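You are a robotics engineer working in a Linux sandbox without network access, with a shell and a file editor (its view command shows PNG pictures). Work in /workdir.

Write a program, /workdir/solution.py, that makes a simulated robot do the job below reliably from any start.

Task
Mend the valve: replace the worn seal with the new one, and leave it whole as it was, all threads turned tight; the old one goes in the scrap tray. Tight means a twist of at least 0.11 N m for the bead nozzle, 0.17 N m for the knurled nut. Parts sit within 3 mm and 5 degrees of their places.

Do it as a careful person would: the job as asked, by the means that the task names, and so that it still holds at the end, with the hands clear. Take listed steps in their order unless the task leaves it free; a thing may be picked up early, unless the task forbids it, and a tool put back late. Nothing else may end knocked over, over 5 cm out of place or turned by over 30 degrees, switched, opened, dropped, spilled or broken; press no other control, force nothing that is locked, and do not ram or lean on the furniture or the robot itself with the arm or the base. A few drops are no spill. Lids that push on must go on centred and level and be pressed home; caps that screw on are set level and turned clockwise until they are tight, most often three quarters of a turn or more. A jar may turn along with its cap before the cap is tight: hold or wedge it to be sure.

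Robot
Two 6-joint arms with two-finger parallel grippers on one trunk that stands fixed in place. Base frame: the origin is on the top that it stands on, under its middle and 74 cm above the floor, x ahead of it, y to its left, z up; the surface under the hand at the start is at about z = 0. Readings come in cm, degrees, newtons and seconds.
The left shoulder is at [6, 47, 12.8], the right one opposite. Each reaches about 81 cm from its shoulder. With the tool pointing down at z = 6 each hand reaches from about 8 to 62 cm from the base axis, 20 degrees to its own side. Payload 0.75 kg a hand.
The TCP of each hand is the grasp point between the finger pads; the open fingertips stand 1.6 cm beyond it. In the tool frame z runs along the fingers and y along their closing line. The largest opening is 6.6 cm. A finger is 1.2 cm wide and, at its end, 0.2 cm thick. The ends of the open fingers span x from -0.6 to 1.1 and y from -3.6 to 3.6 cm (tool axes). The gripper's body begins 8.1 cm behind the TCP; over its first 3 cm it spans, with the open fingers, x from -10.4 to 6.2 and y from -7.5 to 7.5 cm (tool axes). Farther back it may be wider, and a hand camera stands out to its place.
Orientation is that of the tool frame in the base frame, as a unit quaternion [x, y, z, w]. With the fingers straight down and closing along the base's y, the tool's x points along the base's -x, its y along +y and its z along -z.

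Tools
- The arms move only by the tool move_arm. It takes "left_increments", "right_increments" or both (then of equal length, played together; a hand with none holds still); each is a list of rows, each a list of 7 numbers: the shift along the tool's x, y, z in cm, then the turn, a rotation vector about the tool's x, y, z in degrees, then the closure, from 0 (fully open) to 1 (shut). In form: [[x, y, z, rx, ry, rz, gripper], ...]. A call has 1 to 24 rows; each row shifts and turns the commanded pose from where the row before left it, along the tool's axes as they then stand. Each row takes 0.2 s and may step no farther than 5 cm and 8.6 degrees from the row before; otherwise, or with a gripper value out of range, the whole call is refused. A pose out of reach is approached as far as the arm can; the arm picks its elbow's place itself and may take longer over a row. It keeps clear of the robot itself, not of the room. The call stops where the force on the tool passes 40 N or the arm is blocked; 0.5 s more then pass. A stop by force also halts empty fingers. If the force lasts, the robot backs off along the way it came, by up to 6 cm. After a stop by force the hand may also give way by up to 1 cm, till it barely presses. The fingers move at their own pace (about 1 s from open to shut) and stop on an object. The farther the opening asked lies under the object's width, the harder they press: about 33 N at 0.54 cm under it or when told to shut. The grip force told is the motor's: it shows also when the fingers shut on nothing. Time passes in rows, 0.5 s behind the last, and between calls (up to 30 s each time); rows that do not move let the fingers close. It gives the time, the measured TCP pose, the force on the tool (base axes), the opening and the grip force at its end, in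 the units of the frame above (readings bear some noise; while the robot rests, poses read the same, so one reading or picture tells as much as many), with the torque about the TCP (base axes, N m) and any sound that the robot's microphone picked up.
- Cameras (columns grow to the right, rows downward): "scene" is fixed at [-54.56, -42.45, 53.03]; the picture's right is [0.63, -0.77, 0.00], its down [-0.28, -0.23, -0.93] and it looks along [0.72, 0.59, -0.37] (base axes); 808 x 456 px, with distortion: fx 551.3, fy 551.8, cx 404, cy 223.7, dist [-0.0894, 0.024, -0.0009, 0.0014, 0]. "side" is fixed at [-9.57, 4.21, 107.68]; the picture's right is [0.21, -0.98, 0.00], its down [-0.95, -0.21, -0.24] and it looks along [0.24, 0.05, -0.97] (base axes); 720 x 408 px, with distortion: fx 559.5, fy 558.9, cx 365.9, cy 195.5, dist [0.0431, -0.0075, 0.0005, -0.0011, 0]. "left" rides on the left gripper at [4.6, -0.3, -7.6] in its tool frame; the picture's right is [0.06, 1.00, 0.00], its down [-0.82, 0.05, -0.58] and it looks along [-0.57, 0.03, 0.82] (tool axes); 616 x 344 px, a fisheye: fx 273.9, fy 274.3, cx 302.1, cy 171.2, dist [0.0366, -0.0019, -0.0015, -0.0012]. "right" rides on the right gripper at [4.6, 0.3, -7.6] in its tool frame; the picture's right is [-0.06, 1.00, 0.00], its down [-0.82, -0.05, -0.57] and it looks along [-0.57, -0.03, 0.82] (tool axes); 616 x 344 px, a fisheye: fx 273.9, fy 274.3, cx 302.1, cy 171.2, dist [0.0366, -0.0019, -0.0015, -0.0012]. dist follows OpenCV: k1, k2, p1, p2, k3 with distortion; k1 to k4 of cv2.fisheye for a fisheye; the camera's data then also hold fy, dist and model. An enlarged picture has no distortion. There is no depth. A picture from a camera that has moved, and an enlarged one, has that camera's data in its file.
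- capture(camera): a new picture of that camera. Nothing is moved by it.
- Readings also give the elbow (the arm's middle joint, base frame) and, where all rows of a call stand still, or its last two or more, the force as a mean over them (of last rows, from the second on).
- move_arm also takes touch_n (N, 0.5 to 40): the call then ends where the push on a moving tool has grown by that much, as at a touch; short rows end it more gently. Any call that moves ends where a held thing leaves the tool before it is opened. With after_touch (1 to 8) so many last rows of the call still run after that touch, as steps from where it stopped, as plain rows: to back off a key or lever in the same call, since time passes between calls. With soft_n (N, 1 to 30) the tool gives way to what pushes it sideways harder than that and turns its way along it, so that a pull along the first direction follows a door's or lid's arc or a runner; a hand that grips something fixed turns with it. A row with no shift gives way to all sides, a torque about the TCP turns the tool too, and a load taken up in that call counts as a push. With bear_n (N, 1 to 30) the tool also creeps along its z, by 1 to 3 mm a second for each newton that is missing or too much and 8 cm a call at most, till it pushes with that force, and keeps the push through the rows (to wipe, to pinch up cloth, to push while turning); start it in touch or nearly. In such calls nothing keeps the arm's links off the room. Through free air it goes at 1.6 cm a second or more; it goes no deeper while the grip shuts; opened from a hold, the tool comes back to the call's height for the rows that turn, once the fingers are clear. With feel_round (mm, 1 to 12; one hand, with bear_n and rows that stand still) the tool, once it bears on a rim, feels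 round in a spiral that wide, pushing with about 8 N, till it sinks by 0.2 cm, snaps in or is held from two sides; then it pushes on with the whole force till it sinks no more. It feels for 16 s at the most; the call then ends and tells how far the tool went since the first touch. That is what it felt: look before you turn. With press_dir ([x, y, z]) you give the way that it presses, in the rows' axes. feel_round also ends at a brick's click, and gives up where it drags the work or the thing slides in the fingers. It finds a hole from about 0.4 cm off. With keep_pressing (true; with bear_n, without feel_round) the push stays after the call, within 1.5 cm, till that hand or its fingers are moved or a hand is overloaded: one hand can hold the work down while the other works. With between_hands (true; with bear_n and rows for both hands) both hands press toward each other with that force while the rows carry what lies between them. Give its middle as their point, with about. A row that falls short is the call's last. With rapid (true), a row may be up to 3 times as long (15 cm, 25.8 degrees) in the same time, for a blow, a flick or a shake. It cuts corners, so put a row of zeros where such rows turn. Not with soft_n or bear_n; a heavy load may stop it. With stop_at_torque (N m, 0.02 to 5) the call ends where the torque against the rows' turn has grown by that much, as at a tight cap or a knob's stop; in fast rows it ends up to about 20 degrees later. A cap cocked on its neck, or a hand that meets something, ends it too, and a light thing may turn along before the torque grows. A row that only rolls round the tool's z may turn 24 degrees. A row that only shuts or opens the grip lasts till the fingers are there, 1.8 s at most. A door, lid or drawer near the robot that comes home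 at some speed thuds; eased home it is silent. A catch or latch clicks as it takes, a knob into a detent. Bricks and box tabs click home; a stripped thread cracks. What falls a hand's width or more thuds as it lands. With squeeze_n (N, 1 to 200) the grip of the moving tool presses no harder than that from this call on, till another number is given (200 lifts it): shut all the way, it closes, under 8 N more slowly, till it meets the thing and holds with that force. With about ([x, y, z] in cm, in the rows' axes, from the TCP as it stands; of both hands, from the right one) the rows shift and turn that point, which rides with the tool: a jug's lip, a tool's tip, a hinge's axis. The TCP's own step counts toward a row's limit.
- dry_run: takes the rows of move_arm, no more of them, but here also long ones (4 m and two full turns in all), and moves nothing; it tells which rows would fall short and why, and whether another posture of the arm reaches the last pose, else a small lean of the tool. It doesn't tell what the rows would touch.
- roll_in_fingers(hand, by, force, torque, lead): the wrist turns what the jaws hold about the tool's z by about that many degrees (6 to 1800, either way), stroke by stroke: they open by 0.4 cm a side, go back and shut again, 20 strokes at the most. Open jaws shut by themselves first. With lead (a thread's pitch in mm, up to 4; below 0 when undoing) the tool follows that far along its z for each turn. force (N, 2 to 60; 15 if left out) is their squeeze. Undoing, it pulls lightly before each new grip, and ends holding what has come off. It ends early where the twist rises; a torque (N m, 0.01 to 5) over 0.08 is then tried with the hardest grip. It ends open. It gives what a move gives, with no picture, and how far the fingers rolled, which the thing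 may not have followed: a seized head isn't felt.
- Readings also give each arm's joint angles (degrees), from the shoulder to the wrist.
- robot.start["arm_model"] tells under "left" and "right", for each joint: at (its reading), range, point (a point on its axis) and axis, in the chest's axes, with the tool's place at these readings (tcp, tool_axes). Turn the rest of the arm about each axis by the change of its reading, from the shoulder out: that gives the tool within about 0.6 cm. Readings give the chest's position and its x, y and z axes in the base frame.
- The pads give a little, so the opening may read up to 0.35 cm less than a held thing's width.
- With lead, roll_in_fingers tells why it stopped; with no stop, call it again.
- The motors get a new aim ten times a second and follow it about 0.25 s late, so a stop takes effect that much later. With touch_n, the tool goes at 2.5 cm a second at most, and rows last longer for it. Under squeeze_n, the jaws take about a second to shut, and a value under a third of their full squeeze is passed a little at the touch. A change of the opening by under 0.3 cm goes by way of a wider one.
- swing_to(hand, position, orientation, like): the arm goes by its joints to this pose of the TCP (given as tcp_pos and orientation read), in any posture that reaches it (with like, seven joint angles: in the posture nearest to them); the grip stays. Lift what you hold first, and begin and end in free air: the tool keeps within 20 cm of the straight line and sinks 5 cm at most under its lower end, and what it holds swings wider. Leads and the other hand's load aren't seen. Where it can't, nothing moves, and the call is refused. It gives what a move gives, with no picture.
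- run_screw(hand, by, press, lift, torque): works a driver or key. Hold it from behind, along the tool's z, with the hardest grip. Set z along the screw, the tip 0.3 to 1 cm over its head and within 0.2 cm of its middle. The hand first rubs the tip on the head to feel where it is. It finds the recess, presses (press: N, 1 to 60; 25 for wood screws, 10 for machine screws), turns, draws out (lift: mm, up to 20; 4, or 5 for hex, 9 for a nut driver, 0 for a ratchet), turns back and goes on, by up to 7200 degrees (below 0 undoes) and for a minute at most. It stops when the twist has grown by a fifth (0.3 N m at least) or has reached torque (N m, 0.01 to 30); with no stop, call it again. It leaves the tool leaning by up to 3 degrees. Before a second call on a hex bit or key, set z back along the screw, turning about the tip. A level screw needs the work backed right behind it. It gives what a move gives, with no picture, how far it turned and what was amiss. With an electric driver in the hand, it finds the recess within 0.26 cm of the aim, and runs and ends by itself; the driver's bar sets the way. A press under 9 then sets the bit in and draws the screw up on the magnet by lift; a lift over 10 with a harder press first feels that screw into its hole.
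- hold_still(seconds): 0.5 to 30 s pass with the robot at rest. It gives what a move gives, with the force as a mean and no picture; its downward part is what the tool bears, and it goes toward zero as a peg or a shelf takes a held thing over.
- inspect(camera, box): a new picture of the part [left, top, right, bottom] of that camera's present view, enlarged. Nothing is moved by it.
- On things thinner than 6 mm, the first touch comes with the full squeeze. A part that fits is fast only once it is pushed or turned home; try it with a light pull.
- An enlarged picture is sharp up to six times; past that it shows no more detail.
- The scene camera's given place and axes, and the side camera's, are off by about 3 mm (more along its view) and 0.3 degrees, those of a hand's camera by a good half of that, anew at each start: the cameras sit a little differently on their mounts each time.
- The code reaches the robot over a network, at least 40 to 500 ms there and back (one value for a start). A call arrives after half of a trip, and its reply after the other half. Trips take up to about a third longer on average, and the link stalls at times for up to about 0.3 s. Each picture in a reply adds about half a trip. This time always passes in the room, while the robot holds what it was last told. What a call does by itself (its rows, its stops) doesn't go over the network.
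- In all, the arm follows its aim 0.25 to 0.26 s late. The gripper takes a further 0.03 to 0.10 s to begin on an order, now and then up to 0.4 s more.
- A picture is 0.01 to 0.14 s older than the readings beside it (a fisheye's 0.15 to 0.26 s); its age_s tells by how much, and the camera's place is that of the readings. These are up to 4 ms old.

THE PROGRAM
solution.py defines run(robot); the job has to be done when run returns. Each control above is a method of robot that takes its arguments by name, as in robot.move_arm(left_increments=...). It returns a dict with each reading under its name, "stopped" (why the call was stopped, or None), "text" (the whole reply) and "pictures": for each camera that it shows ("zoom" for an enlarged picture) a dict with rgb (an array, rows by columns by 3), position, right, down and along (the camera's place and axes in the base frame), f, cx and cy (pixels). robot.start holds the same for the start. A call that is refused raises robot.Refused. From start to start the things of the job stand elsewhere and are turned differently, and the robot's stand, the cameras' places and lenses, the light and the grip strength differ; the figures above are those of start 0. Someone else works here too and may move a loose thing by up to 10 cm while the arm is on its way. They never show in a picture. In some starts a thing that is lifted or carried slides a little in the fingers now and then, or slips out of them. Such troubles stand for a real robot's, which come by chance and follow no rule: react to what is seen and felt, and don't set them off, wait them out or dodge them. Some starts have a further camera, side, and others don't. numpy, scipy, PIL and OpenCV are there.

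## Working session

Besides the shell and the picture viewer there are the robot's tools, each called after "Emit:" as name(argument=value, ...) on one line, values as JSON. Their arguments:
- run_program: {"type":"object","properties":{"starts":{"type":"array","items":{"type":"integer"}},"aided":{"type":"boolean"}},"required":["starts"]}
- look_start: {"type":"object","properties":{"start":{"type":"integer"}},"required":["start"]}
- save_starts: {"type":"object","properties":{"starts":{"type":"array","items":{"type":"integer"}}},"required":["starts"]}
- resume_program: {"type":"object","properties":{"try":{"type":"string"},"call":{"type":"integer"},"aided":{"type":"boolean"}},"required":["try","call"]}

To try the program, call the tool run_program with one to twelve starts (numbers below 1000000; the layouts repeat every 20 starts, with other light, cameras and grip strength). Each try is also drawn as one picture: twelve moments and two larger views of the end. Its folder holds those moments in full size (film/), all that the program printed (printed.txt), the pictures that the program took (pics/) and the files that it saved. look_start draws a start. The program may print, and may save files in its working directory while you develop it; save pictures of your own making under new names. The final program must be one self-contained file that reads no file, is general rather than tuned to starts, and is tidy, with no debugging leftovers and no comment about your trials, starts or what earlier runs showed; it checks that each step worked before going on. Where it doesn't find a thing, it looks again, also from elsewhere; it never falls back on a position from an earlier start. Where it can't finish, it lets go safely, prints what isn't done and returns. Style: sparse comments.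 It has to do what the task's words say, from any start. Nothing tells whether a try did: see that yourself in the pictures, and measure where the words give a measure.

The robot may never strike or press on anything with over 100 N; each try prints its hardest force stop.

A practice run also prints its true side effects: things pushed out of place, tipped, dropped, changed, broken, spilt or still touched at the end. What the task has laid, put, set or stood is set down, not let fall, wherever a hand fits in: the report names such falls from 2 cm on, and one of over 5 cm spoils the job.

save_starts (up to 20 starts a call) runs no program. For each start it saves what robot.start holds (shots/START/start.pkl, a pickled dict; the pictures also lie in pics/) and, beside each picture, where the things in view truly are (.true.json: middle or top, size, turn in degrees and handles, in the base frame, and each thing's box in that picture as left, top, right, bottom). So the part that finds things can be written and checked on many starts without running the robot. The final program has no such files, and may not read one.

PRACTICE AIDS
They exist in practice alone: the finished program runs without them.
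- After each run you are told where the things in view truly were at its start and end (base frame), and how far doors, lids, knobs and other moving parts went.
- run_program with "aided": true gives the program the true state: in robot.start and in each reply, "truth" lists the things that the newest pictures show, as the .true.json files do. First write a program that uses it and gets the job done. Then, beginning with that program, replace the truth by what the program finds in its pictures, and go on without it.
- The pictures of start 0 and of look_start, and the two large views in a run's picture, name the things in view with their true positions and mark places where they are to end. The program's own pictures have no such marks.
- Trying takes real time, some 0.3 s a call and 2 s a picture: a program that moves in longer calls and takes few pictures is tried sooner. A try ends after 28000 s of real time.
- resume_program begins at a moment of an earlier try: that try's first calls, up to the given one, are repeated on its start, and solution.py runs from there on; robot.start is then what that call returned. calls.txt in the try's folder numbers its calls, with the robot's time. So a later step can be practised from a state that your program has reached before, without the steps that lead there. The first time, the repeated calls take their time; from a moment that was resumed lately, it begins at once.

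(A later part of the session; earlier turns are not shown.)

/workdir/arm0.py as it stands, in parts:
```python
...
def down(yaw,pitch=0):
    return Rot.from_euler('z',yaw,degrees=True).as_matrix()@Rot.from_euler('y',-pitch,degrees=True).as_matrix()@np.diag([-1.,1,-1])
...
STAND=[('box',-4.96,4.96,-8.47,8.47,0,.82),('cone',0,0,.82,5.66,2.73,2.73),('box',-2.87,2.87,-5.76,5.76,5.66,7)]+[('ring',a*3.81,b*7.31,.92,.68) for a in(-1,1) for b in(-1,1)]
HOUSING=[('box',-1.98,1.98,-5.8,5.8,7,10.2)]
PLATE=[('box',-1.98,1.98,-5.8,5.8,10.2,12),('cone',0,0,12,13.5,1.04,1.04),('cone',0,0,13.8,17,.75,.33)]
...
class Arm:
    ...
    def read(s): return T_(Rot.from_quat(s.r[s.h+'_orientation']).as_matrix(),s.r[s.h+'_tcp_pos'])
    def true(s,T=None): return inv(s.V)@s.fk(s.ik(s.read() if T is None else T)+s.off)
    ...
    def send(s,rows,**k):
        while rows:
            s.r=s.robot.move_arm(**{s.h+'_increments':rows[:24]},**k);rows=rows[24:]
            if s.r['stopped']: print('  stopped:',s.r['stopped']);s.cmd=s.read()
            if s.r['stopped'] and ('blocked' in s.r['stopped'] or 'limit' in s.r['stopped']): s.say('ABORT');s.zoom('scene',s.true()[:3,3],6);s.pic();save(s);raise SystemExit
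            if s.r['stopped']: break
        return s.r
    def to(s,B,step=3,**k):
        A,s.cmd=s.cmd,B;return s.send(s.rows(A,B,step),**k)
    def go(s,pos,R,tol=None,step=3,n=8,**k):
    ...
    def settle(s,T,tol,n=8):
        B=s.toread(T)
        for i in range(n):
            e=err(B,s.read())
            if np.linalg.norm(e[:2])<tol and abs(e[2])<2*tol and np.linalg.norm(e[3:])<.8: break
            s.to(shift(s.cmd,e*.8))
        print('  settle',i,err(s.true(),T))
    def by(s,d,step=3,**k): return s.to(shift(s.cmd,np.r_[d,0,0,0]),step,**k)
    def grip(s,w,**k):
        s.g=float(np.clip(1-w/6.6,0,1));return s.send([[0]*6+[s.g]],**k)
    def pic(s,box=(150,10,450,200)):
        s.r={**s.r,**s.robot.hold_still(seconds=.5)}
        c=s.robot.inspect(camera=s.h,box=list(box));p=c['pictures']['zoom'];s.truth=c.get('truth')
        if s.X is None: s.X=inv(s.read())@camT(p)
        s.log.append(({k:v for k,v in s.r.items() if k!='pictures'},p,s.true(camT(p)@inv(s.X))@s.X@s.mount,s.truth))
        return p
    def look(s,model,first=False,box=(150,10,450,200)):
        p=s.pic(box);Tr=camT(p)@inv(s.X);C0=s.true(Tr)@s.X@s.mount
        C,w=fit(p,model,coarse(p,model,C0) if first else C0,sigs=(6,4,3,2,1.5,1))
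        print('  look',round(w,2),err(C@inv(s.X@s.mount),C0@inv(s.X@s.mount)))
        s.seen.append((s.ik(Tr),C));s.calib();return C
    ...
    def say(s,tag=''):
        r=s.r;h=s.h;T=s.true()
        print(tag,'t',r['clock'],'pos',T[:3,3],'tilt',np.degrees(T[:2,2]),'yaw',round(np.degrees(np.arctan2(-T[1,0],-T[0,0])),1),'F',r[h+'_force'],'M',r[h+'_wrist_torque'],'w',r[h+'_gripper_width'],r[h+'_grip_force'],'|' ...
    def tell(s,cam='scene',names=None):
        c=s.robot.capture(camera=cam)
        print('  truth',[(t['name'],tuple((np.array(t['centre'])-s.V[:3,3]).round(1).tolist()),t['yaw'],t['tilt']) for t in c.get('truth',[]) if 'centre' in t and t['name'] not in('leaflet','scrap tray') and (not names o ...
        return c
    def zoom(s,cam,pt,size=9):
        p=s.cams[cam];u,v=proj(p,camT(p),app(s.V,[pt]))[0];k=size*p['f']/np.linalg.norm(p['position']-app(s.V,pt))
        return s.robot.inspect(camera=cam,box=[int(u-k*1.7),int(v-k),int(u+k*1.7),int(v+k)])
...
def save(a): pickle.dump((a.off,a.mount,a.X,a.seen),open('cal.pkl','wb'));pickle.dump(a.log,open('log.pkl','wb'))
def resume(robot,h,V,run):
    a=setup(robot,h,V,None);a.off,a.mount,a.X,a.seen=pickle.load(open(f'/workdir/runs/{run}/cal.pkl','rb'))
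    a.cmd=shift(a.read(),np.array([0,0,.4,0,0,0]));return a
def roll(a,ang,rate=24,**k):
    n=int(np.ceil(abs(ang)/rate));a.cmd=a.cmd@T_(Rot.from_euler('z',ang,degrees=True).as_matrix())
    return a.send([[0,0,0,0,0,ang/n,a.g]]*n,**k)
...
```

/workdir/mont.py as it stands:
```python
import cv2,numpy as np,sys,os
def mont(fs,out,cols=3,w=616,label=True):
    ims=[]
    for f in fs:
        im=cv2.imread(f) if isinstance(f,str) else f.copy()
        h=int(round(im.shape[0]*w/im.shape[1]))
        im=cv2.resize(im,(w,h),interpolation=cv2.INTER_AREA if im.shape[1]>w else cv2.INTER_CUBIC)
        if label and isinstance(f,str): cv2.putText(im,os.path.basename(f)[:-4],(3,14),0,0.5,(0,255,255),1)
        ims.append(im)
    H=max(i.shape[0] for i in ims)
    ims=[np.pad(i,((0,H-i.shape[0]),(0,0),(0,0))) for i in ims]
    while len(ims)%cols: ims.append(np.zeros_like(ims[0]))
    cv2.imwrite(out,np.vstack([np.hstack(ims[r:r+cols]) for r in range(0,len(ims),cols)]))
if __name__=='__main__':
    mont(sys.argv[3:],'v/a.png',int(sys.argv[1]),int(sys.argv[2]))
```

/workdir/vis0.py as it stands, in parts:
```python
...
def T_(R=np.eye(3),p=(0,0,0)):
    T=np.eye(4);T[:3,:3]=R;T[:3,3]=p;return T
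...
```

```bash
cd /workdir; d=$(ls -d runs/* | tail -1); head -c -2000 $d/printed.txt; python3 mont.py 4 450 $(ls $d/pics/*zoom.png | tail -n 4)
```

```text
  settle 4 [ 0.02 -0.01 -0.1  -0.2   0.22 -0.22]
at nut t 37.3 pos [ 0.02 -4.61 13.9 ] tilt [-0.22 -0.2 ] yaw 34.8 F [0.0, -2.4, 0.1] M [-0.11, 0.08, 0.0] w 3.28 0.1 | 
stroke t 39.9 pos [-0.11 -4.54 13.92] tilt [-0.38 -0.09] yaw 144.4 F [-3.1, -3.0, 4.4] M [-0.08, 0.05, -0.03] w 2.4 18.4 | 
  settle 3 [ 0.08  0.02 -0.11 -0.1  -0.11 -0.09]
stroke t 47.9 pos [-0.1  -4.55 13.9 ] tilt [-0.16 -0.16] yaw 144.6 F [0.9, 1.2, 0.7] M [0.24, -0.07, -0.06] w 2.4 18.7 | 
  truth [('knurled nut', (0.0, 4.6, 13.0), -90.0, 0), ('knurled nut', (0.0, -4.6, 13.1), 131.0, 0)]
  settle 2 [-0.05 -0.04 -0.1  -0.31  0.19 -0.  ]
stroke t 55.1 pos [-0.16 -4.52 13.97] tilt [-0.23 -0.01] yaw 144.4 F [-2.4, -0.3, 0.0] M [0.14, -0.14, -0.04] w 2.41 18.5 | 
  settle 0 [ 0.07  0.04 -0.06  0.01 -0.08  0.01]
stroke t 60.0 pos [-0.13 -4.52 14.01] tilt [-0.23 -0.01] yaw 144.3 F [-0.2, 0.9, -0.2] M [0.01, 0.01, -0.02] w 2.35 18.9 | 
  truth [('knurled nut', (0.0, 4.6, 13.0), -90.0, 0), ('knurled nut', (0.0, -4.6, 13.1), -8.0, 0)]
  settle 1 [ 0.07  0.01 -0.06  0.01 -0.08 -0.22]
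stroke t 66.5 pos [-0.1  -4.59 14.05] tilt [-0.23 -0.01] yaw 143.9 F [-0.4, 0.5, 1.1] M [0.04, -0.04, -0.08] w 2.41 17.9 | 
  settle 0 [-0.02 -0.04 -0.06 -0.07  0.14  0.1 ]
stroke t 71.4 pos [-0.06 -4.6  14.11] tilt [-0.23 -0.01] yaw 143.9 F [0.9, 4.4, -0.7] M [-0.12, 0.17, -0.02] w 2.37 18.1 | 
  truth [('knurled nut', (0.0, 4.6, 13.0), -90.0, 0), ('knurled nut', (0.0, -4.6, 13.2), -146.0, 0)]
  settle 0 [-0.01 -0.03 -0.03  0.01 -0.08 -0.11]
stroke t 76.5 pos [-0.09 -4.56 14.14] tilt [-0.08  0.07] yaw 144.0 F [0.3, 2.1, 2.1] M [-0.04, 0.05, 0.01] w 2.42 18.5 | 
  settle 0 [ 0.   -0.04 -0.04 -0.02  0.03 -0.23]
stroke t 81.4 pos [-0.07 -4.58 14.18] tilt [-0.05  0.17] yaw 144.2 F [0.5, 0.5, 0.1] M [0.07, -0.01, -0.02] w 2.37 17.5 | 
  truth [('knurled nut', (0.0, 4.6, 13.0), -90.0, 0), ('knurled nut', (0.0, -4.6, 13.2), 73.0, 0)]
  settle 0 [ 0.04 -0.06 -0.05 -0.04  0.03  0.1 ]
stroke t 86.8 pos [-0.09 -4.57 14.19] tilt [-0.05  0.17] yaw 144.3 F [-0.4, 0.9, 2.1] M [0.01, 0.0, -0.01] w 2.41 18.5 | 
  settle 0 [-0.01 -0.08 -0.05  0.   -0.08  0.1 ]
  stopped: stopped in row 1 (right hand): the force on the tool changed by as much as was asked; the commanded pose now lies on the row's line, as far along as the tool got
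pull t 93.1 pos [-0.03 -4.64 14.27] tilt [-0.05  0.15] yaw 144.4 F [0.9, 2.0, 0.5] M [-0.13, 0.05, 0.02] w 2.41 17.9 | stopped in row 1 (right hand): the force on the tool changed by as much as was asked; the commanded pose now lies on the row's line, as far along as the tool got
stroke t 94.1 pos [-0.03 -4.63 14.27] tilt [-0.05  0.15] yaw 144.4 F [-0.1, 0.1, 7.6] M [-0.2, 0.09, 0.03] w 2.41 18.9 | 
  truth [('knurled nut', (0.0, 4.6, 13.0), -90.0, 0), ('knurled nut', (0.0, -4.6, 13.3), -67.0, 0)]
  settle 7 [ 0.16 -0.17  0.06 -6.68 -1.09  0.33]
  stopped: st
```

View /workdir/v/a.png

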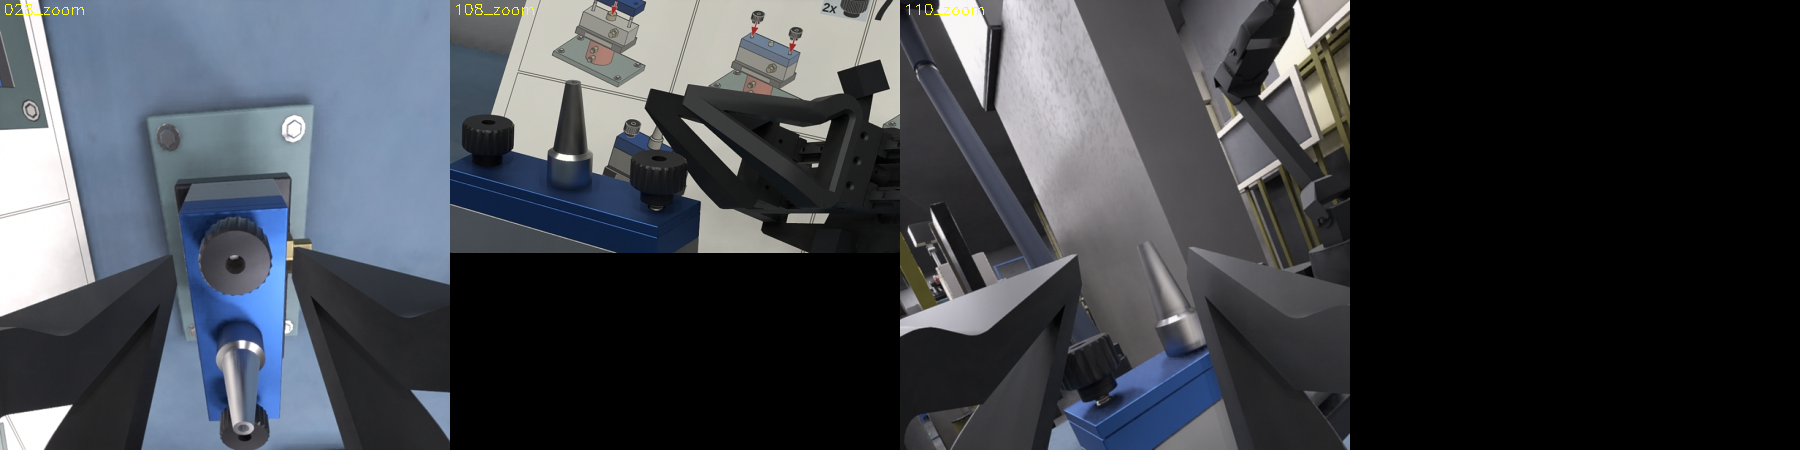

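```bash
cd /workdir; python3 - <<'E'
s=open('arm0.py').read()
s=s.replace("""            s.r=s.robot.move_arm(**{s.h+'_increments':rows[:24]},**k);rows=rows[24:]
""","""            s.r=s.robot.move_arm(**{s.h+'_increments':rows[:24]},**k)
            for w in rows[:24]: s.cmd=s.cmd@T_(Rot.from_rotvec(w[3:6],degrees=True).as_matrix(),w[:3]);s.g=w[6]
            rows=rows[24:]
""")
s=s.replace("A,s.cmd=s.cmd,B;return s.send(s.rows(A,B,step),**k)","return s.send(s.rows(s.cmd,B,step),**k)")
s=s.replace(";a.cmd=a.cmd@T_(Rot.from_euler('z',ang,degrees=True).as_matrix())","")
s=s.replace("print('  stopped:',s.r['stopped']);","print('  stopped:',s.r['stopped'][:90]);")
s=s.replace("'chest','clock',","'chest','clock','stopped in',")
s=s.replace("            if np.linalg.norm(e[:2])<tol and","            assert abs(e).max()<6,e\n            if np.linalg.norm(e[:2])<tol and")
open('arm0.py','w').write(s)
E
cat > exp.py <<'E'
def run(robot):
    a=resume(robot,'right',[26,-5,0],'006_start9')
    go=1-3.3/6.6
    a.g=go
    a.go([0,-4.6,14.2],down(35),.08,step=1);a.say('at nut')
    for k in range(9,26):
        a.send([[0]*6+[1]]+[[0,0,0,0,0,-22,1]]*5,squeeze_n=20)
        if k>=11:
            z=a.true()[2,3];a.by([0,0,1.2],touch_n=8);a.say('pull')
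            if a.true()[2,3]-z>.5: break
        a.tell(names=['nut'])
        a.send([[0]*6+[go]]+[[0,0,0,0,0,22,go]]*5)
        a.settle(T_(down(35),[0,-4.6,14.0+.03*k]),.1)
    a.tell(names=['nut']);a.zoom('scene',[0,-4.6,14],3);a.pic()
    a.by([0,0,2]);a.tell(names=['nut']);a.zoom('scene',[0,-4.6,14],3);a.pic()
    save(a)
E
cat vis0.py arm0.py exp.py > solution.py; sed -n 26,56p runs/008_start9/calls.txt | tr '\n' ';'
```

```text
26 33.1 s move_arm;27 34.2 s move_arm;28 35.1 s move_arm;29 36.2 s move_arm;30 37.3 s move_arm;31 39.9 s move_arm;32 42.2 s move_arm;33 43.2 s move_arm;34 44.2 s move_arm;35 45.2 s move_arm;36 47.9 s move_arm;37 48.1 s capture;38 50.5 s move_arm;39 51.4 s move_arm;40 52.5 s move_arm;41 55.1 s move_arm;42 57.4 s move_arm;43 60.0 s move_arm;44 60.3 s capture;45 63.0 s move_arm;46 64.1 s move_arm;47 66.5 s move_arm;48 68.8 s move_arm;49 71.4 s move_arm;50 71.7 s capture;51 74.1 s move_arm;52 76.5 s move_arm;53 78.9 s move_arm;54 81.4 s move_arm;55 81.8 s capture;56 84.4 s move_arm;
```

Emit:
resume_program(try="runs/008_start9", call=58, aided=true)

```text
start 9: the program ran to its end; ended at 168 s after 57 calls; force stops 0; side effects: av nut1 is still touched; picture: runs/009_start9/film.png
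truly, at the start (base frame, cm): seal middle [22.3, -23.8, 1.0], turned 19.0 degrees; valve housing middle [25.2, -5.0, 8.6], turned -90.0 degrees; nozzle plate middle [26.0, -5.0, 11.6], turned -90.0 degrees; bead nozzle middle [26.0, -5.0, 14.5], turned -90.0 degrees; knurled nut middle [26.0, -0.4, 13.0], turned -90.0 degrees; knurled nut middle [26.0, -9.6, 13.0], turned -90.0 degrees; scrap tray top [17.5, 28.0, 0.4], turned -90.0 degrees; leaflet middle [46.2, -10.1, 13.3], turned -97.0 degrees; scrap tray middle [17.5, 28.0, 1.3], turned -90.0 degrees
truly, at the end (base frame, cm): seal middle [22.3, -23.8, 1.0], turned 19.0 degrees; valve housing middle [25.2, -5.0, 8.6], turned -90.0 degrees; nozzle plate middle [26.0, -5.0, 11.6], turned -90.0 degrees; bead nozzle middle [26.0, -5.0, 14.5], turned -90.0 degrees; knurled nut middle [26.0, -0.4, 13.0], turned -90.0 degrees; knurled nut middle [26.2, -9.6, 16.2], turned -40.0 degrees; scrap tray top [17.5, 28.0, 0.4], turned -90.0 degrees; leaflet middle [46.2, -10.1, 13.3], turned -97.0 degrees; scrap tray middle [17.5, 28.0, 1.3], turned -90.0 degrees
the tool changed by as much as was asked; the 
pull t 117.0 pos [-0.09 -4.55 14.36] tilt [-0.23 -0.02] yaw 144.4 F [0.1, 2.3, 2.7] M [-0.24, 0.04, -0.01] w 2.4 18.1 | 
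  truth [('knurled nut', (0.0, 4.6, 13.0), -90.0, 0), ('knurled nut', (0.0, -4.6, 13.4), 17.0, 0)]
  settle 0 [-0.03  0.01 -0.14  0.08  0.06  0.09]
  stopped: stopped in row 1 (right hand): the force on the tool changed by as much as was asked; the 
pull t 123.7 pos [-0.06 -4.56 14.37] tilt [-0.22 -0.03] yaw 144.5 F [0.3, 0.1, 4.3] M [-0.2, 0.1, 0.0] w 2.34 18.1 | 
  truth [('knurled nut', (0.0, 4.6, 13.0), -90.0, 0), ('knurled nut', (0.0, -4.6, 13.5), 128.0, 0)]
  settle 2 [-0.08 -0.05 -0.2  -0.17  0.1  -0.02]
  stopped: stopped in row 1 (right hand): the force on the tool changed by as much as was asked; the 
pull t 132.4 pos [-0.01 -4.62 14.51] tilt [-0.08  0.04] yaw 144.4 F [1.1, 0.1, 7.2] M [-0.24, 0.11, -0.01] w 2.41 18.6 | 
  truth [('knurled nut', (0.0, 4.6, 13.0), -90.0, 0), ('knurled nut', (0.0, -4.6, 13.5), -120.0, 0)]
  settle 0 [ 0.06  0.06 -0.03  0.32  0.02  0.22]
  stopped: stopped in row 1 (right hand): the force on the tool changed by as much as was asked; the 
pull t 139.0 pos [-0.12 -4.54 14.41] tilt [-0.19  0.1 ] yaw 144.1 F [0.7, 2.0, 1.5] M [-0.16, 0.16, -0.02] w 2.41 18.5 | 
  truth [('knurled nut', (0.0, 4.6, 13.0), -90.0, 0), ('knurled nut', (0.0, -4.6, 13.5), -11.0, 0)]
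  settle 0 [-0.02 -0.01 -0.19 -0.06  0.14 -0.03]
  stopped: stopped in row 1 (right hand): the force on the tool changed by as much as was asked; the 
pull t 145.4 pos [-0.05 -4.57 14.49] tilt [-0.12 -0.06] yaw 144.5 F [1.2, 1.0, 4.9] M [-0.24, 0.05, 0.03] w 2.44 17.9 | 
  truth [('knurled nut', (0.0, 4.6, 13.0), -90.0, 0), ('knurled nut', (0.0, -4.6, 13.5), 99.0, 0)]
  settle 0 [ 0.06  0.02 -0.2   0.07  0.06  0.11]
  stopped: stopped in row 1 (right hand): the force on the tool changed by as much as was asked; the 
pull t 151.9 pos [-0.11 -4.53 14.38] tilt [-0.3   0.11] yaw 144.5 F [0.6, 1.3, 2.2] M [-0.16, 0.08, 0.01] w 2.38 17.6 | 
  truth [('knurled nut', (0.0, 4.6, 13.0), -90.0, 0), ('knurled nut', (0.0, -4.6, 13.6), -150.0, 0)]
  settle 3 [ 0.04  0.05  0.09  0.08  0.05 -0.18]
pull t 161.4 pos [-0.   -4.58 15.48] tilt [-0.13 -0.55] yaw 144.7 F [-0.8, 0.3, -2.5] M [0.11, -0.04, -0.01] w 2.41 18.7 | 
  truth [('knurled nut', (0.0, 4.6, 13.0), -90.0, 0), ('knurled nut', (0.2, -4.7, 14.3), -40.0, 1)]
  truth [('knurled nut', (0.0, 4.6, 13.0), -90.0, 0), ('knurled nut', (0.2, -4.6, 16.1), -40.0, 1)]
```

```bash
cd /workdir; d=$(ls -d runs/* | tail -1); head -c -2000 $d/printed.txt; python3 mont.py 4 450 $(ls $d/pics/*zoom.png | tail -n 4)
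```

```text
  settle 0 [ 0.04 -0.06  0.02  0.02 -0.08 -0.48]
at nut t 89.8 pos [ 0.04 -4.66 14.22] tilt [0.08 0.02] yaw 34.5 F [-1.0, -1.4, -1.6] M [0.07, -0.12, 0.0] w 3.3 0.0 | 
  truth [('knurled nut', (0.0, 4.6, 13.0), -90.0, 0), ('knurled nut', (0.0, -4.6, 13.3), -63.0, 0)]
  settle 0 [-0.05 -0.03  0.   -0.03  0.03  0.12]
  truth [('knurled nut', (0.0, 4.6, 13.0), -90.0, 0), ('knurled nut', (0.0, -4.6, 13.3), 47.0, 0)]
  settle 0 [-0.01  0.02 -0.    0.15 -0.16 -0.02]
  stopped: stopped in row 1 (right hand): the force on the tool changed by as much as was asked; the 
pull t 104.0 pos [-0.09 -4.55 14.4 ] tilt [-0.19  0.09] yaw 144.3 F [0.2, 2.0, 2.6] M [-0.24, 0.06, -0.05] w 2.38 18.7 | 
  truth [('knurled nut', (0.0, 4.6, 13.0), -90.0, 0), ('knurled nut', (0.0, -4.6, 13.4), 156.0, 0)]
  settle 0 [-0.09 -0.   -0.08 -0.02  0.03  0.12]
  stopped: stopped in row 1 (right hand): the force on the tool changed by as much as was asked; the 
pull t 110.6 pos [-0.02 -4.61 14.35] tilt [0.03 0.02] yaw 144.2 F [0.9, -0.5, 3.0] M [-0.19, 0.09, 0.03] w 2.37 18.9 | 
  truth [('knurled nut', (0.0, 4.6, 13.0), -90.0, 0), ('knurled nut', (0.0, -4.6, 13.4), -94.0, 0)]
  settle 0 [-0.    0.02 -0.1   0.12 -0.05 -0.02]
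  stopped: stopped in row 1 (right hand): the force on the tool changed by as much as was asked; the 
pull t 117.0 pos [-0.09 -4.55 14.36] tilt [-0.23 -0.02] yaw 144.4 F [0.1, 2.3, 2.7] M [-0.24, 0.04, -0.01] w 2.4 18.1 | 
  truth [('knurled nut', (0.0, 4.6, 13.0), -90.0, 0), ('knurled nut', (0.0, -4.6, 13.4), 17.0, 0)]
  settle 0 [-0.03  0.01 -0.14  0.08  0.06  0.09]
  stopped: stopped in row 1 (right hand): the force on the tool changed by as much as was asked; the 
pull t 123.7 pos [-0.06 -4.56 14.37] tilt [-0.22 -0.03] yaw 144.5 F [0.3, 0.1, 4.3
```

View /workdir/v/a.png

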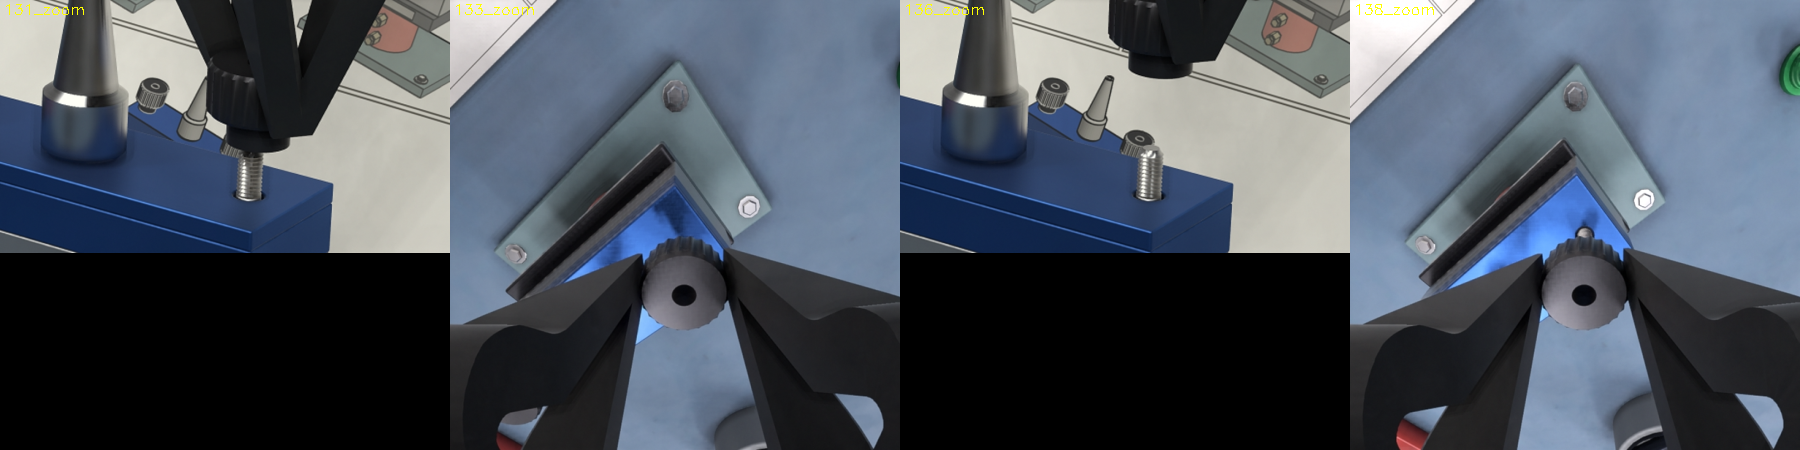

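```bash
cd /workdir; tail -3 runs/009_start9/calls.txt; cat >> arm0.py <<'E'
def park(a,xy,z,yaw,w,top=19):
    p=a.true()[:3,3]
    a.go([p[0],p[1],max(top,p[2])],a.true()[:3,:3]);a.go([*xy,top],down(yaw));a.go([*xy,z+1.2],down(yaw),.15);a.say('over table')
    a.by([0,0,-1.6],step=.4,touch_n=5);a.say('on table');a.grip(w);a.by([0,0,4]);a.pic()
E
cat > exp.py <<'E'
def run(robot):
    a=resume(robot,'right',[26,-5,0],'006_start9');a.g=1
    park(a,[-10,-9],1.9,90,3.6,top=18);a.tell(names=['nut'])
    go=1-3.1/6.6
    a.g=go
    a.go([-10,-9,21],down(90));a.go([0,4.6,21],down(90));a.go([0,4.6,16],down(90));a.go([0,4.6,16],down(42));a.go([0,4.6,14.1],down(42),.08,step=1);a.say('at nut')
    for k in range(12):
        a.send(([[0]*6+[1]]+[[0,0,0,0,0,-24,1]]*4+[[0]*6+[go]]+[[0,0,0,0,0,24,go]]*4)*2,squeeze_n=15);a.say()
        a.settle(T_(down(42),[0,4.6,14.1+.053*k]),.12)
    a.tell(names=['nut']);a.grip(0);a.by([0,0,2],touch_n=8);a.say('pull')
    a.by([0,0,3]);a.tell(names=['nut']);a.zoom('scene',[0,0,13],5);a.pic()
    park(a,[-10,-13],1.9,90,3.6,top=21);a.tell(names=['nut'])
    a.go([-10,-13,21],down(90));a.grip(5.4);a.go([0,0,21],down(90));a.look(STAND+HOUSING+PLATE)
    a.go([0,.3,12.2],down(90),.08,step=1.5);a.pic();a.grip(0,squeeze_n=25);a.say('plate');a.pic()
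    for i in range(3): a.by([0,0,1],step=.5);a.say('lift');a.tell()
    a.zoom('scene',[0,0,13],5);a.pic()
    a.by([0,0,3]);a.zoom('scene',[0,0,13],6);a.pic()
    save(a)
E
cat vis0.py arm0.py exp.py > solution.py
```

```text
113 165.8 s inspect
114 167.3 s hold_still
115 167.6 s inspect
```

Emit:
resume_program(try="runs/009_start9", call=115, aided=true)

```text
start 9: the program ran to its end; ended at 340 s after 97 calls; force stops 0; side effects: av nozzle is still touched; av nozzle does not stay where it was left; picture: runs/010_start9/film.png
truly, at the start (base frame, cm): seal middle [22.3, -23.8, 1.0], turned 19.0 degrees; valve housing middle [25.2, -5.0, 8.6], turned -90.0 degrees; nozzle plate middle [26.0, -5.0, 11.6], turned -90.0 degrees; bead nozzle middle [26.0, -5.0, 14.5], turned -90.0 degrees; knurled nut middle [26.0, -0.4, 13.0], turned -90.0 degrees; knurled nut middle [26.0, -9.6, 13.0], turned -90.0 degrees; scrap tray top [17.5, 28.0, 0.4], turned -90.0 degrees; leaflet middle [46.2, -10.1, 13.3], turned -97.0 degrees; scrap tray middle [17.5, 28.0, 1.3], turned -90.0 degrees
truly, at the end (base frame, cm): seal middle [22.3, -23.8, 1.0], turned 19.0 degrees; valve housing middle [25.2, -5.0, 8.6], turned -90.0 degrees; needle seat middle [26.0, -5.0, 10.2], turned -90.0 degrees; nozzle plate middle [26.0, -4.9, 12.4], turned -91.0 degrees; bead nozzle middle [26.0, -4.7, 15.4], turned -91.0 degrees; knurled nut middle [26.0, -0.4, 13.5], turned 54.0 degrees; knurled nut middle [16.1, -14.0, 1.0], turned -98.0 degrees; scrap tray top [17.5, 28.0, 0.4], turned -90.0 degrees; leaflet middle [46.2, -10.1, 13.3], turned -97.0 degrees; scrap tray middle [17.5, 28.0, 1.3], turned -90.0 degrees
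and): the force on the tool changed by as much as was asked; the 
pull t 291.1 pos [-0.17  4.68 14.67] tilt [-0.42 -0.37] yaw 41.9 F [0.3, 2.0, 6.9] M [-0.18, 0.04, -0.01] w 2.43 13.5 | 
  truth [('knurled nut', (0.0, 4.6, 13.5), 54.0, 0), ('knurled nut', (-9.9, -9.0, 1.0), -98.0, 0)]
  stopped: stopped in row 1 (right hand): the held thing left the tool; the commanded pose is now the
  settle 1 [-0.    0.02  0.04  0.32 -0.26  0.08]
over table t 301.3 pos [-10.   -12.98   3.14] tilt [0.26 0.32] yaw 90.1 F [0.3, 0.9, 1.3] M [-0.11, 0.02, 0.01] w 0.07 0.0 | 
  stopped: stopped in row 4 (right hand): the force on the tool changed by as much as was asked; the 
on table t 303.4 pos [ -9.95 -12.92   1.63] tilt [0.14 0.35] yaw 90.1 F [0.9, 1.8, 2.1] M [0.04, -0.07, 0.01] w 0.07 0.2 | 
  truth [('knurled nut', (0.0, 4.6, 13.5), 54.0, 0), ('knurled nut', (-9.9, -9.0, 1.0), -98.0, 0)]
  look 0.78 [ 0.04 -0.01 -0.03  0.02 -0.06  0.02]
  settle 6 [ 0.04  0.   -0.14 -0.32 -0.12  0.05]
plate t 327.5 pos [-0.09  0.35 12.13] tilt [-0.11 -0.08] yaw 90.0 F [-1.2, -1.5, -0.4] M [0.15, 0.01, 0.01] w 3.99 22.4 | 
lift t 330.4 pos [-0.11  0.3  12.61] tilt [-0.35 -0.47] yaw 89.6 F [0.0, 0.4, -3.9] M [0.09, -0.08, -0.04] w 3.99 23.0 | 
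  truth [('seal', (-3.7, -18.8, 1.0), 19.0, 0), ('valve housing', (-0.8, 0.0, 8.6), -90.0, 0), ('nozzle plate', (0.0, -0.1, 12.1), -90.0, 0), ('bead nozzle', (0.0, 0.0, 15.0), -90.0, 0), ('knurled nut', (0.0, 4.6, 13.5), 54.0, 0), ('knurled nut', (-9.9, -9.0, 1.0), -98.0, 0)]
lift t 332.1 pos [-0.13  0.38 13.04] tilt [-0.34 -0.47] yaw 89.6 F [0.7, 2.8, -20.6] M [0.17, -0.1, -0.03] w 3.98 21.6 | 
  truth [('seal', (-3.7, -18.8, 1.0), 19.0, 0), ('valve housing', (-0.8, 0.0, 8.6), -90.0, 0), ('needle seat', (0.0, 0.0, 10.2), -90.0, 0), ('nozzle plate', (0.0, 0.1, 12.4), -91.0, 5), ('bead nozzle', (0.0, 0.3, 15.4), -91.0, 5), ('knurled nut', (0.0, 4.6, 13.5), 54.0, 0), ('knurled nut', (-9.9, -9.0, 1.0), -98.0, 0)]
lift t 333.7 pos [-0.12  0.2  13.63] tilt [-0.67 -1.12] yaw 89.3 F [-0.3, -1.5, -20.4] M [0.22, -0.21, -0.04] w 3.99 23.1 | 
  truth [('seal', (-3.7, -18.8, 1.0), 19.0, 0), ('valve housing', (-0.8, 0.0, 8.6), -90.0, 0), ('needle seat', (0.0, 0.0, 10.2), -90.0, 0), ('nozzle plate', (0.0, 0.1, 12.5), -91.0, 5), ('bead nozzle', (0.0, 0.3, 15.4), -91.0, 5), ('knurled nut', (0.0, 4.6, 13.5), 54.0, 0), ('knurled nut', (-9.9, -9.0, 1.0), -98.0, 0)]
  stopped: stopped in row 1 (right hand): the held thing left the tool; the commanded pose is now the
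```

```bash
cd /workdir; d=$(ls -d runs/* | tail -1); head -c -2000 $d/printed.txt; python3 mont.py 4 450 $(ls $d/pics/*zoom.png | tail -n 11); tail -1 $d/calls.txt
```

```text
  settle 2 [ 0.06 -0.01 -0.01  0.23 -0.01 -0.04]
over table t 175.2 pos [-9.94 -9.01  3.09] tilt [0.01 0.23] yaw 90.0 F [-0.2, 0.4, 1.0] M [-0.12, 0.0, 0.0] w 2.39 19.1 | 
  stopped: stopped in row 4 (right hand): the force on the tool changed by as much as was asked; the 
on table t 177.0 pos [-9.98 -8.97  2.19] tilt [0.03 0.33] yaw 90.2 F [-0.2, 0.1, -0.6] M [0.08, -0.08, 0.02] w 2.39 19.1 | 
  truth [('knurled nut', (0.0, 4.6, 13.0), -90.0, 0), ('knurled nut', (-9.9, -9.0, 1.0), -98.0, 0)]
  settle 4 [ 0.03 -0.04 -0.13 -0.16  0.13  0.14]
at nut t 194.3 pos [ 0.03  4.56 13.97] tilt [-0.13 -0.16] yaw 42.1 F [0.4, 2.1, -1.4] M [0.02, 0.03, -0.01] w 3.11 0.1 | 
 t 200.9 pos [-0.09  4.63 14.27] tilt [0.21 0.21] yaw 42.8 F [0.5, 3.5, 0.2] M [-0.04, -0.03, -0.01] w 3.08 0.1 | 
  settle 1 [-0.04  0.02  0.2   0.33 -0.18  0.28]
 t 208.6 pos [-0.09  4.6  14.53] tilt [0.14 0.44] yaw 42.1 F [0.6, 0.9, 0.3] M [-0.01, -0.05, -0.01] w 3.12 0.1 | 
  settle 4 [ 0.04 -0.09  0.14  0.1   0.11 -0.21]
 t 218.9 pos [ 0.04  4.62 14.12] tilt [-0.18 -0.07] yaw 42.5 F [-1.4, -2.1, -0.7] M [-0.02, -0.02, 0.03] w 3.11 0.1 | 
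  settle 0 [ 0.04  0.02 -0.08 -0.07  0.18  0.51]
 t 225.6 pos [ 0.03  4.61 14.04] tilt [-0.2  -0.31] yaw 42.4 F [-0.8, -0.8, 0.3] M [-0.03, -0.02, 0.01] w 3.11 0.1 | 
  settle 0 [ 0.03  0.01 -0.22 -0.31  0.2   0.37]
 t 231.9 pos [-0.01  4.59 13.98] tilt [-0.31 -0.35] yaw 42.2 F [-1.4, -2.4, -0.2] M [0.06, -0.08, -0.04] w 3.12 0.1 | 
  settle 5 [-0.06  0.09 -0.21 -0.09  0.28  0.15]
 t 243.9 pos [-0.16  4.78 14.27] tilt [-0.08  0.36] yaw 42.4 F [1.7, 4.4, -0.6] M [-0.02, -0.05, 0.0] w 3.07 0.1 | 
  settle 1 [-0.07  0.01 -0.07  0.06  0.21 -0.  ]
 t 251.7 pos [-0.03  4.6  14.57] tilt [0.21 0.22] yaw 42.2 F [0.6, 0.6, -1.7] M [0.05, -0.05, -0.01] w 3.11 0.1 | 
  settle 0 [-0.03  0.    0.15  0.22 -0.22  0.25]
 t 258.1 pos [-0.02  4.62 14.68] tilt [0.13 0.43] yaw 42.2 F [2.5, 3.5, 1.9] M [-0.12, 0.04, -0.01] w 3.12 0.0 | 
  settle 0 [-0.02  0.02  0.21  0.43 -0.14  0.24]
 t 264.5 pos [ 0.04  4.61 14.78] tilt [0.35 0.52] yaw 42.0 F [1.2, 2.8, 1.8] M [-0.1, 0.03, 0.05] w 3.12 0.1 | 
  settle 3 [-0.03 -0.04  0.2   0.04 -0.04 -0.15]
 t 274.3 pos [-0.08  4.6  14.59] tilt [-0.11  0.09] yaw 42.6 F [-2.2, -3.5, -1.7] M [0.04, -0.03, -0.02] w 3.08 0.1 | 
  settle 0 [-0.08  0.    0.01  0.09  0.11  0.59]
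 t 280.5 pos [-0.13  4.64 14.58] tilt [-0.17 -0.05] yaw 42.3 F [-2.1, -4.4, -0.2] M [0.07, -0.07, -0.04] w 3.12 0.2 | 
  settle 1 [-0.05  0.01 -0.04 -0.    0.07 -0.03]
 t 287.9 pos [ 0.07  4.63 14.57] tilt [0.04 0.03] yaw 42.1 F [-1.2, -2.3, 0.0] M [0.1, -0.07, 0.01] w 3.07 0.1 | 
  settle 0 [ 0.07  0.03 -0.11  0.03 -0.04  0.08]
  truth [('knurled nut', (0.0, 4.6, 13.5), 56.0, 0), ('knurled nut', (-9.9, -9.0, 1.0), -98.0, 0)]
  stopped: stopped in row 1 (right hand): the force on the tool changed by as much as was asked; the 
pull t 291.1 pos [-0.17  4.68 14.67] tilt [-0.42 -0.37] yaw 41.9 F [0.3, 2.0, 6.9] M [-0.18, 0.04, -0.01] w 2.43 13.5 | 
  truth [('knurled nut', (0.0, 4.6, 13.5), 54.0, 0), ('knurled nut', (-9.9, -9.0, 1.0), -98.0, 0)]
  stopped: stopped in row 1 (right hand): the held thing left the tool; the commanded pose is now the
  settle 1 [-0.    0.02  0.04  0.32 -0.26  0.08]
over table t 301.3 pos [-10.   -12.98   3.14] tilt [0.26 0.32] 212 339.9 s inspect
```

View /workdir/v/a.png

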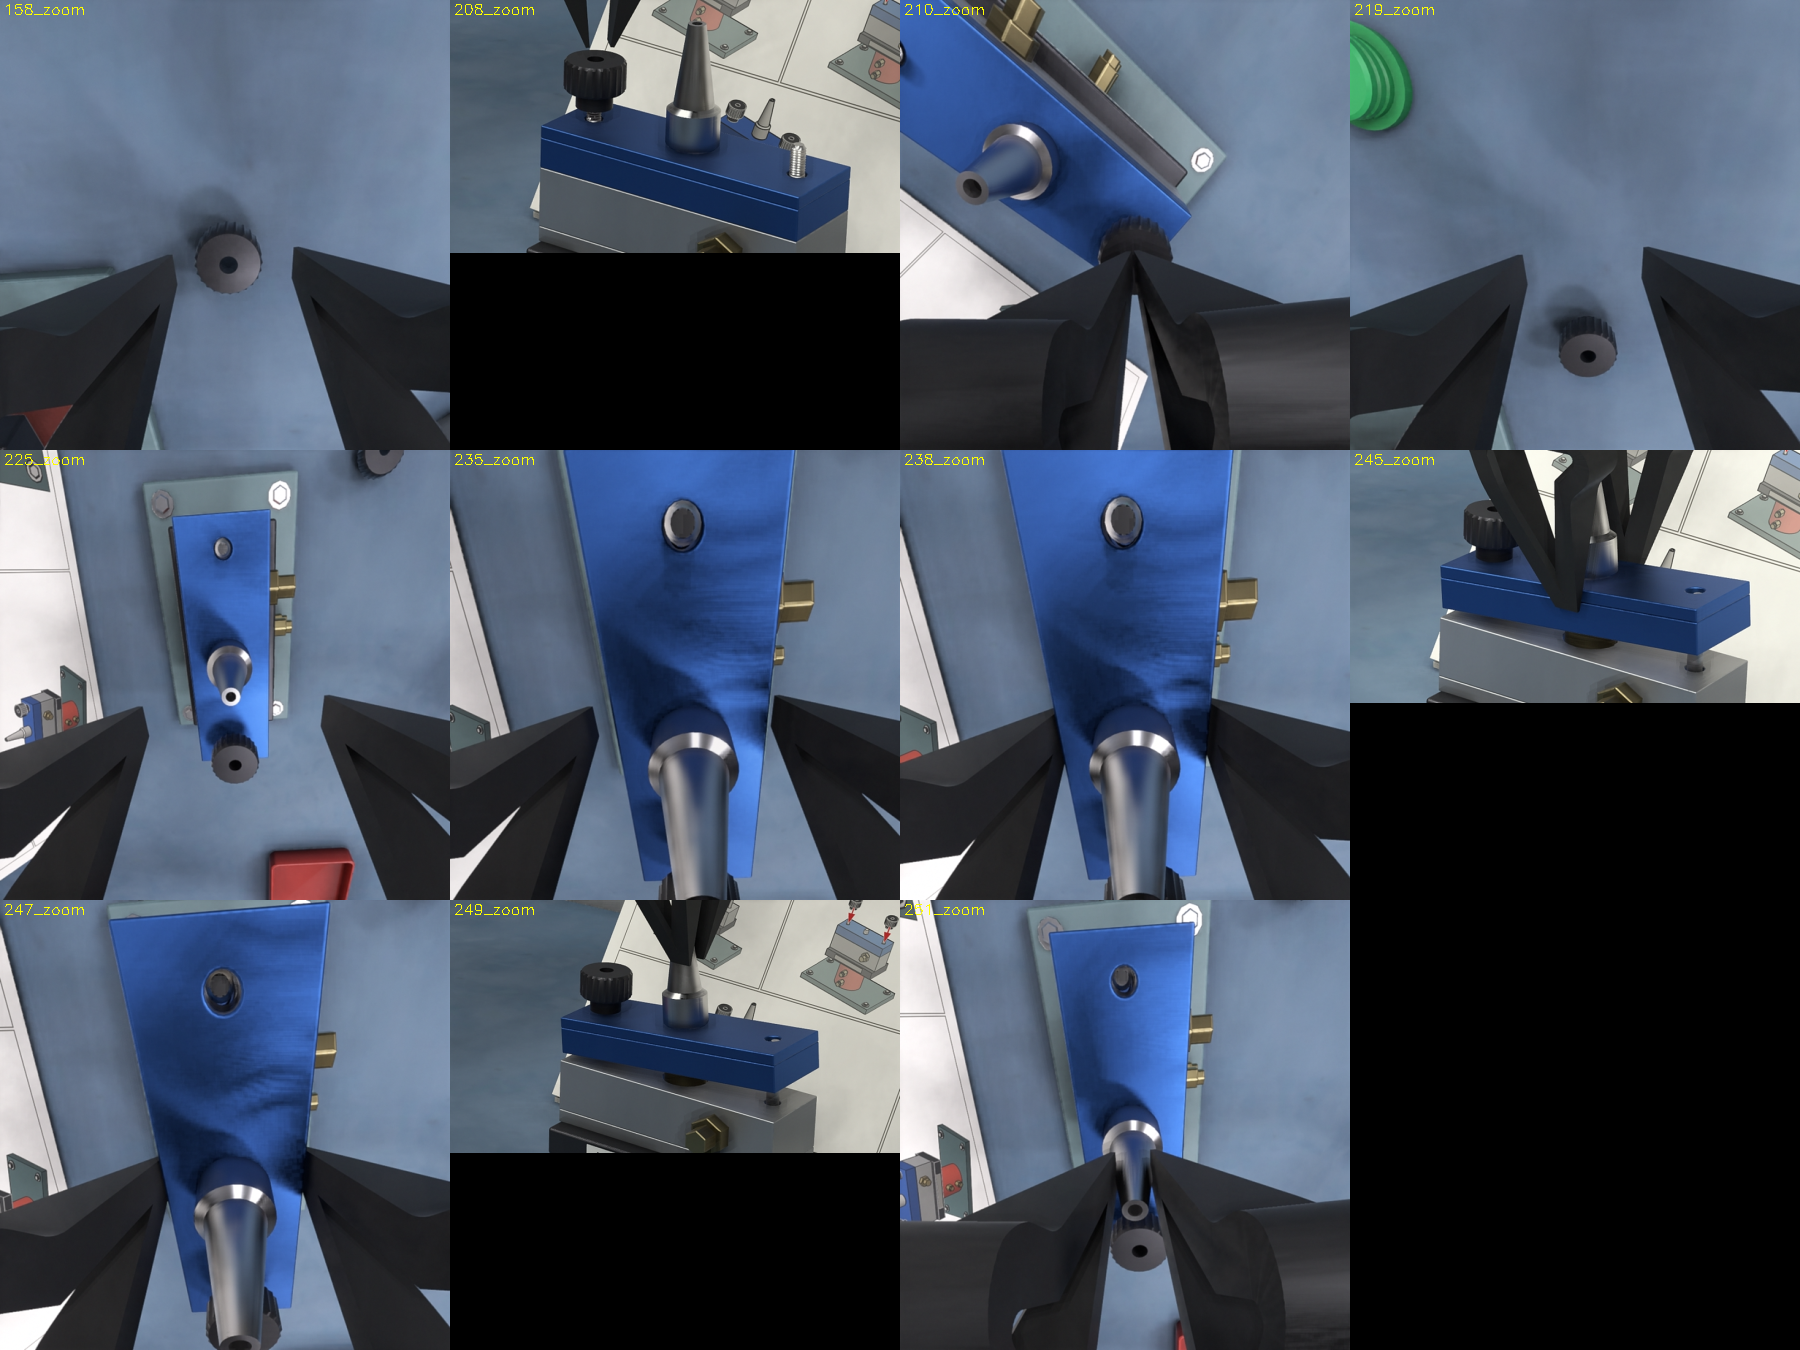

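```bash
cd /workdir; grep -n " 287.9" runs/010_start9/calls.txt; cat >> arm0.py <<'E'
def sizes(a):
    c=a.robot.capture(camera='scene')
    for t in c['truth']: print('   ',t)
E
cat > exp.py <<'E'
def run(robot):
    a=resume(robot,'right',[26,-5,0],'006_start9')
    go=1-3.1/6.6
    a.g=go
    for k in range(2):
        a.send(([[0]*6+[1]]+[[0,0,0,0,0,-24,1]]*4+[[0]*6+[1]]+[[0]*6+[go]]+[[0,0,0,0,0,24,go]]*4+[[0]*6+[go]])*2,squeeze_n=15);a.say()
        a.tell(names=['nut'])
        a.settle(T_(down(42),[0,4.6,14.6]),.12)
    a.grip(0);a.by([0,0,2],touch_n=8);a.say('pull');assert not a.r['stopped']
    a.by([0,0,3]);a.tell(names=['nut'])
    park(a,[-10,-13],1.9,90,3.6,top=21)
    a.go([-10,-13,21],down(90));a.grip(5.4);a.go([0,0,21],down(90));a.look(STAND+HOUSING+PLATE)
    a.go([0,.3,12.1],down(90),.1,step=1.5);a.grip(0,squeeze_n=25);a.say('plate')
    for i in range(3): a.by([0,0,1],step=.5);a.say('lift')
    a.tell(names=['plate','nozz'])
    a.zoom('scene',[0,0,13],5);a.pic()
    a.by([0,0,3]);a.zoom('scene',[0,0,13],6);a.pic();sizes(a)
    park(a,[7,-19],1.9,90,5.4,top=17);a.tell(names=['plate','nozz'])
    a.go([7,-19,20],down(90));a.go([0,-3,20],down(90));a.look(STAND+HOUSING);a.zoom('scene',[0,0,11],4)
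    a.go([-3,0,18],down(0));a.look(STAND+HOUSING)
    a.grip(3.4);a.go([0,.2,15],down(90));a.look(STAND+HOUSING)
    save(a)
E
cat vis0.py arm0.py exp.py > solution.py
```

```text
164:164 287.9 s move_arm
```

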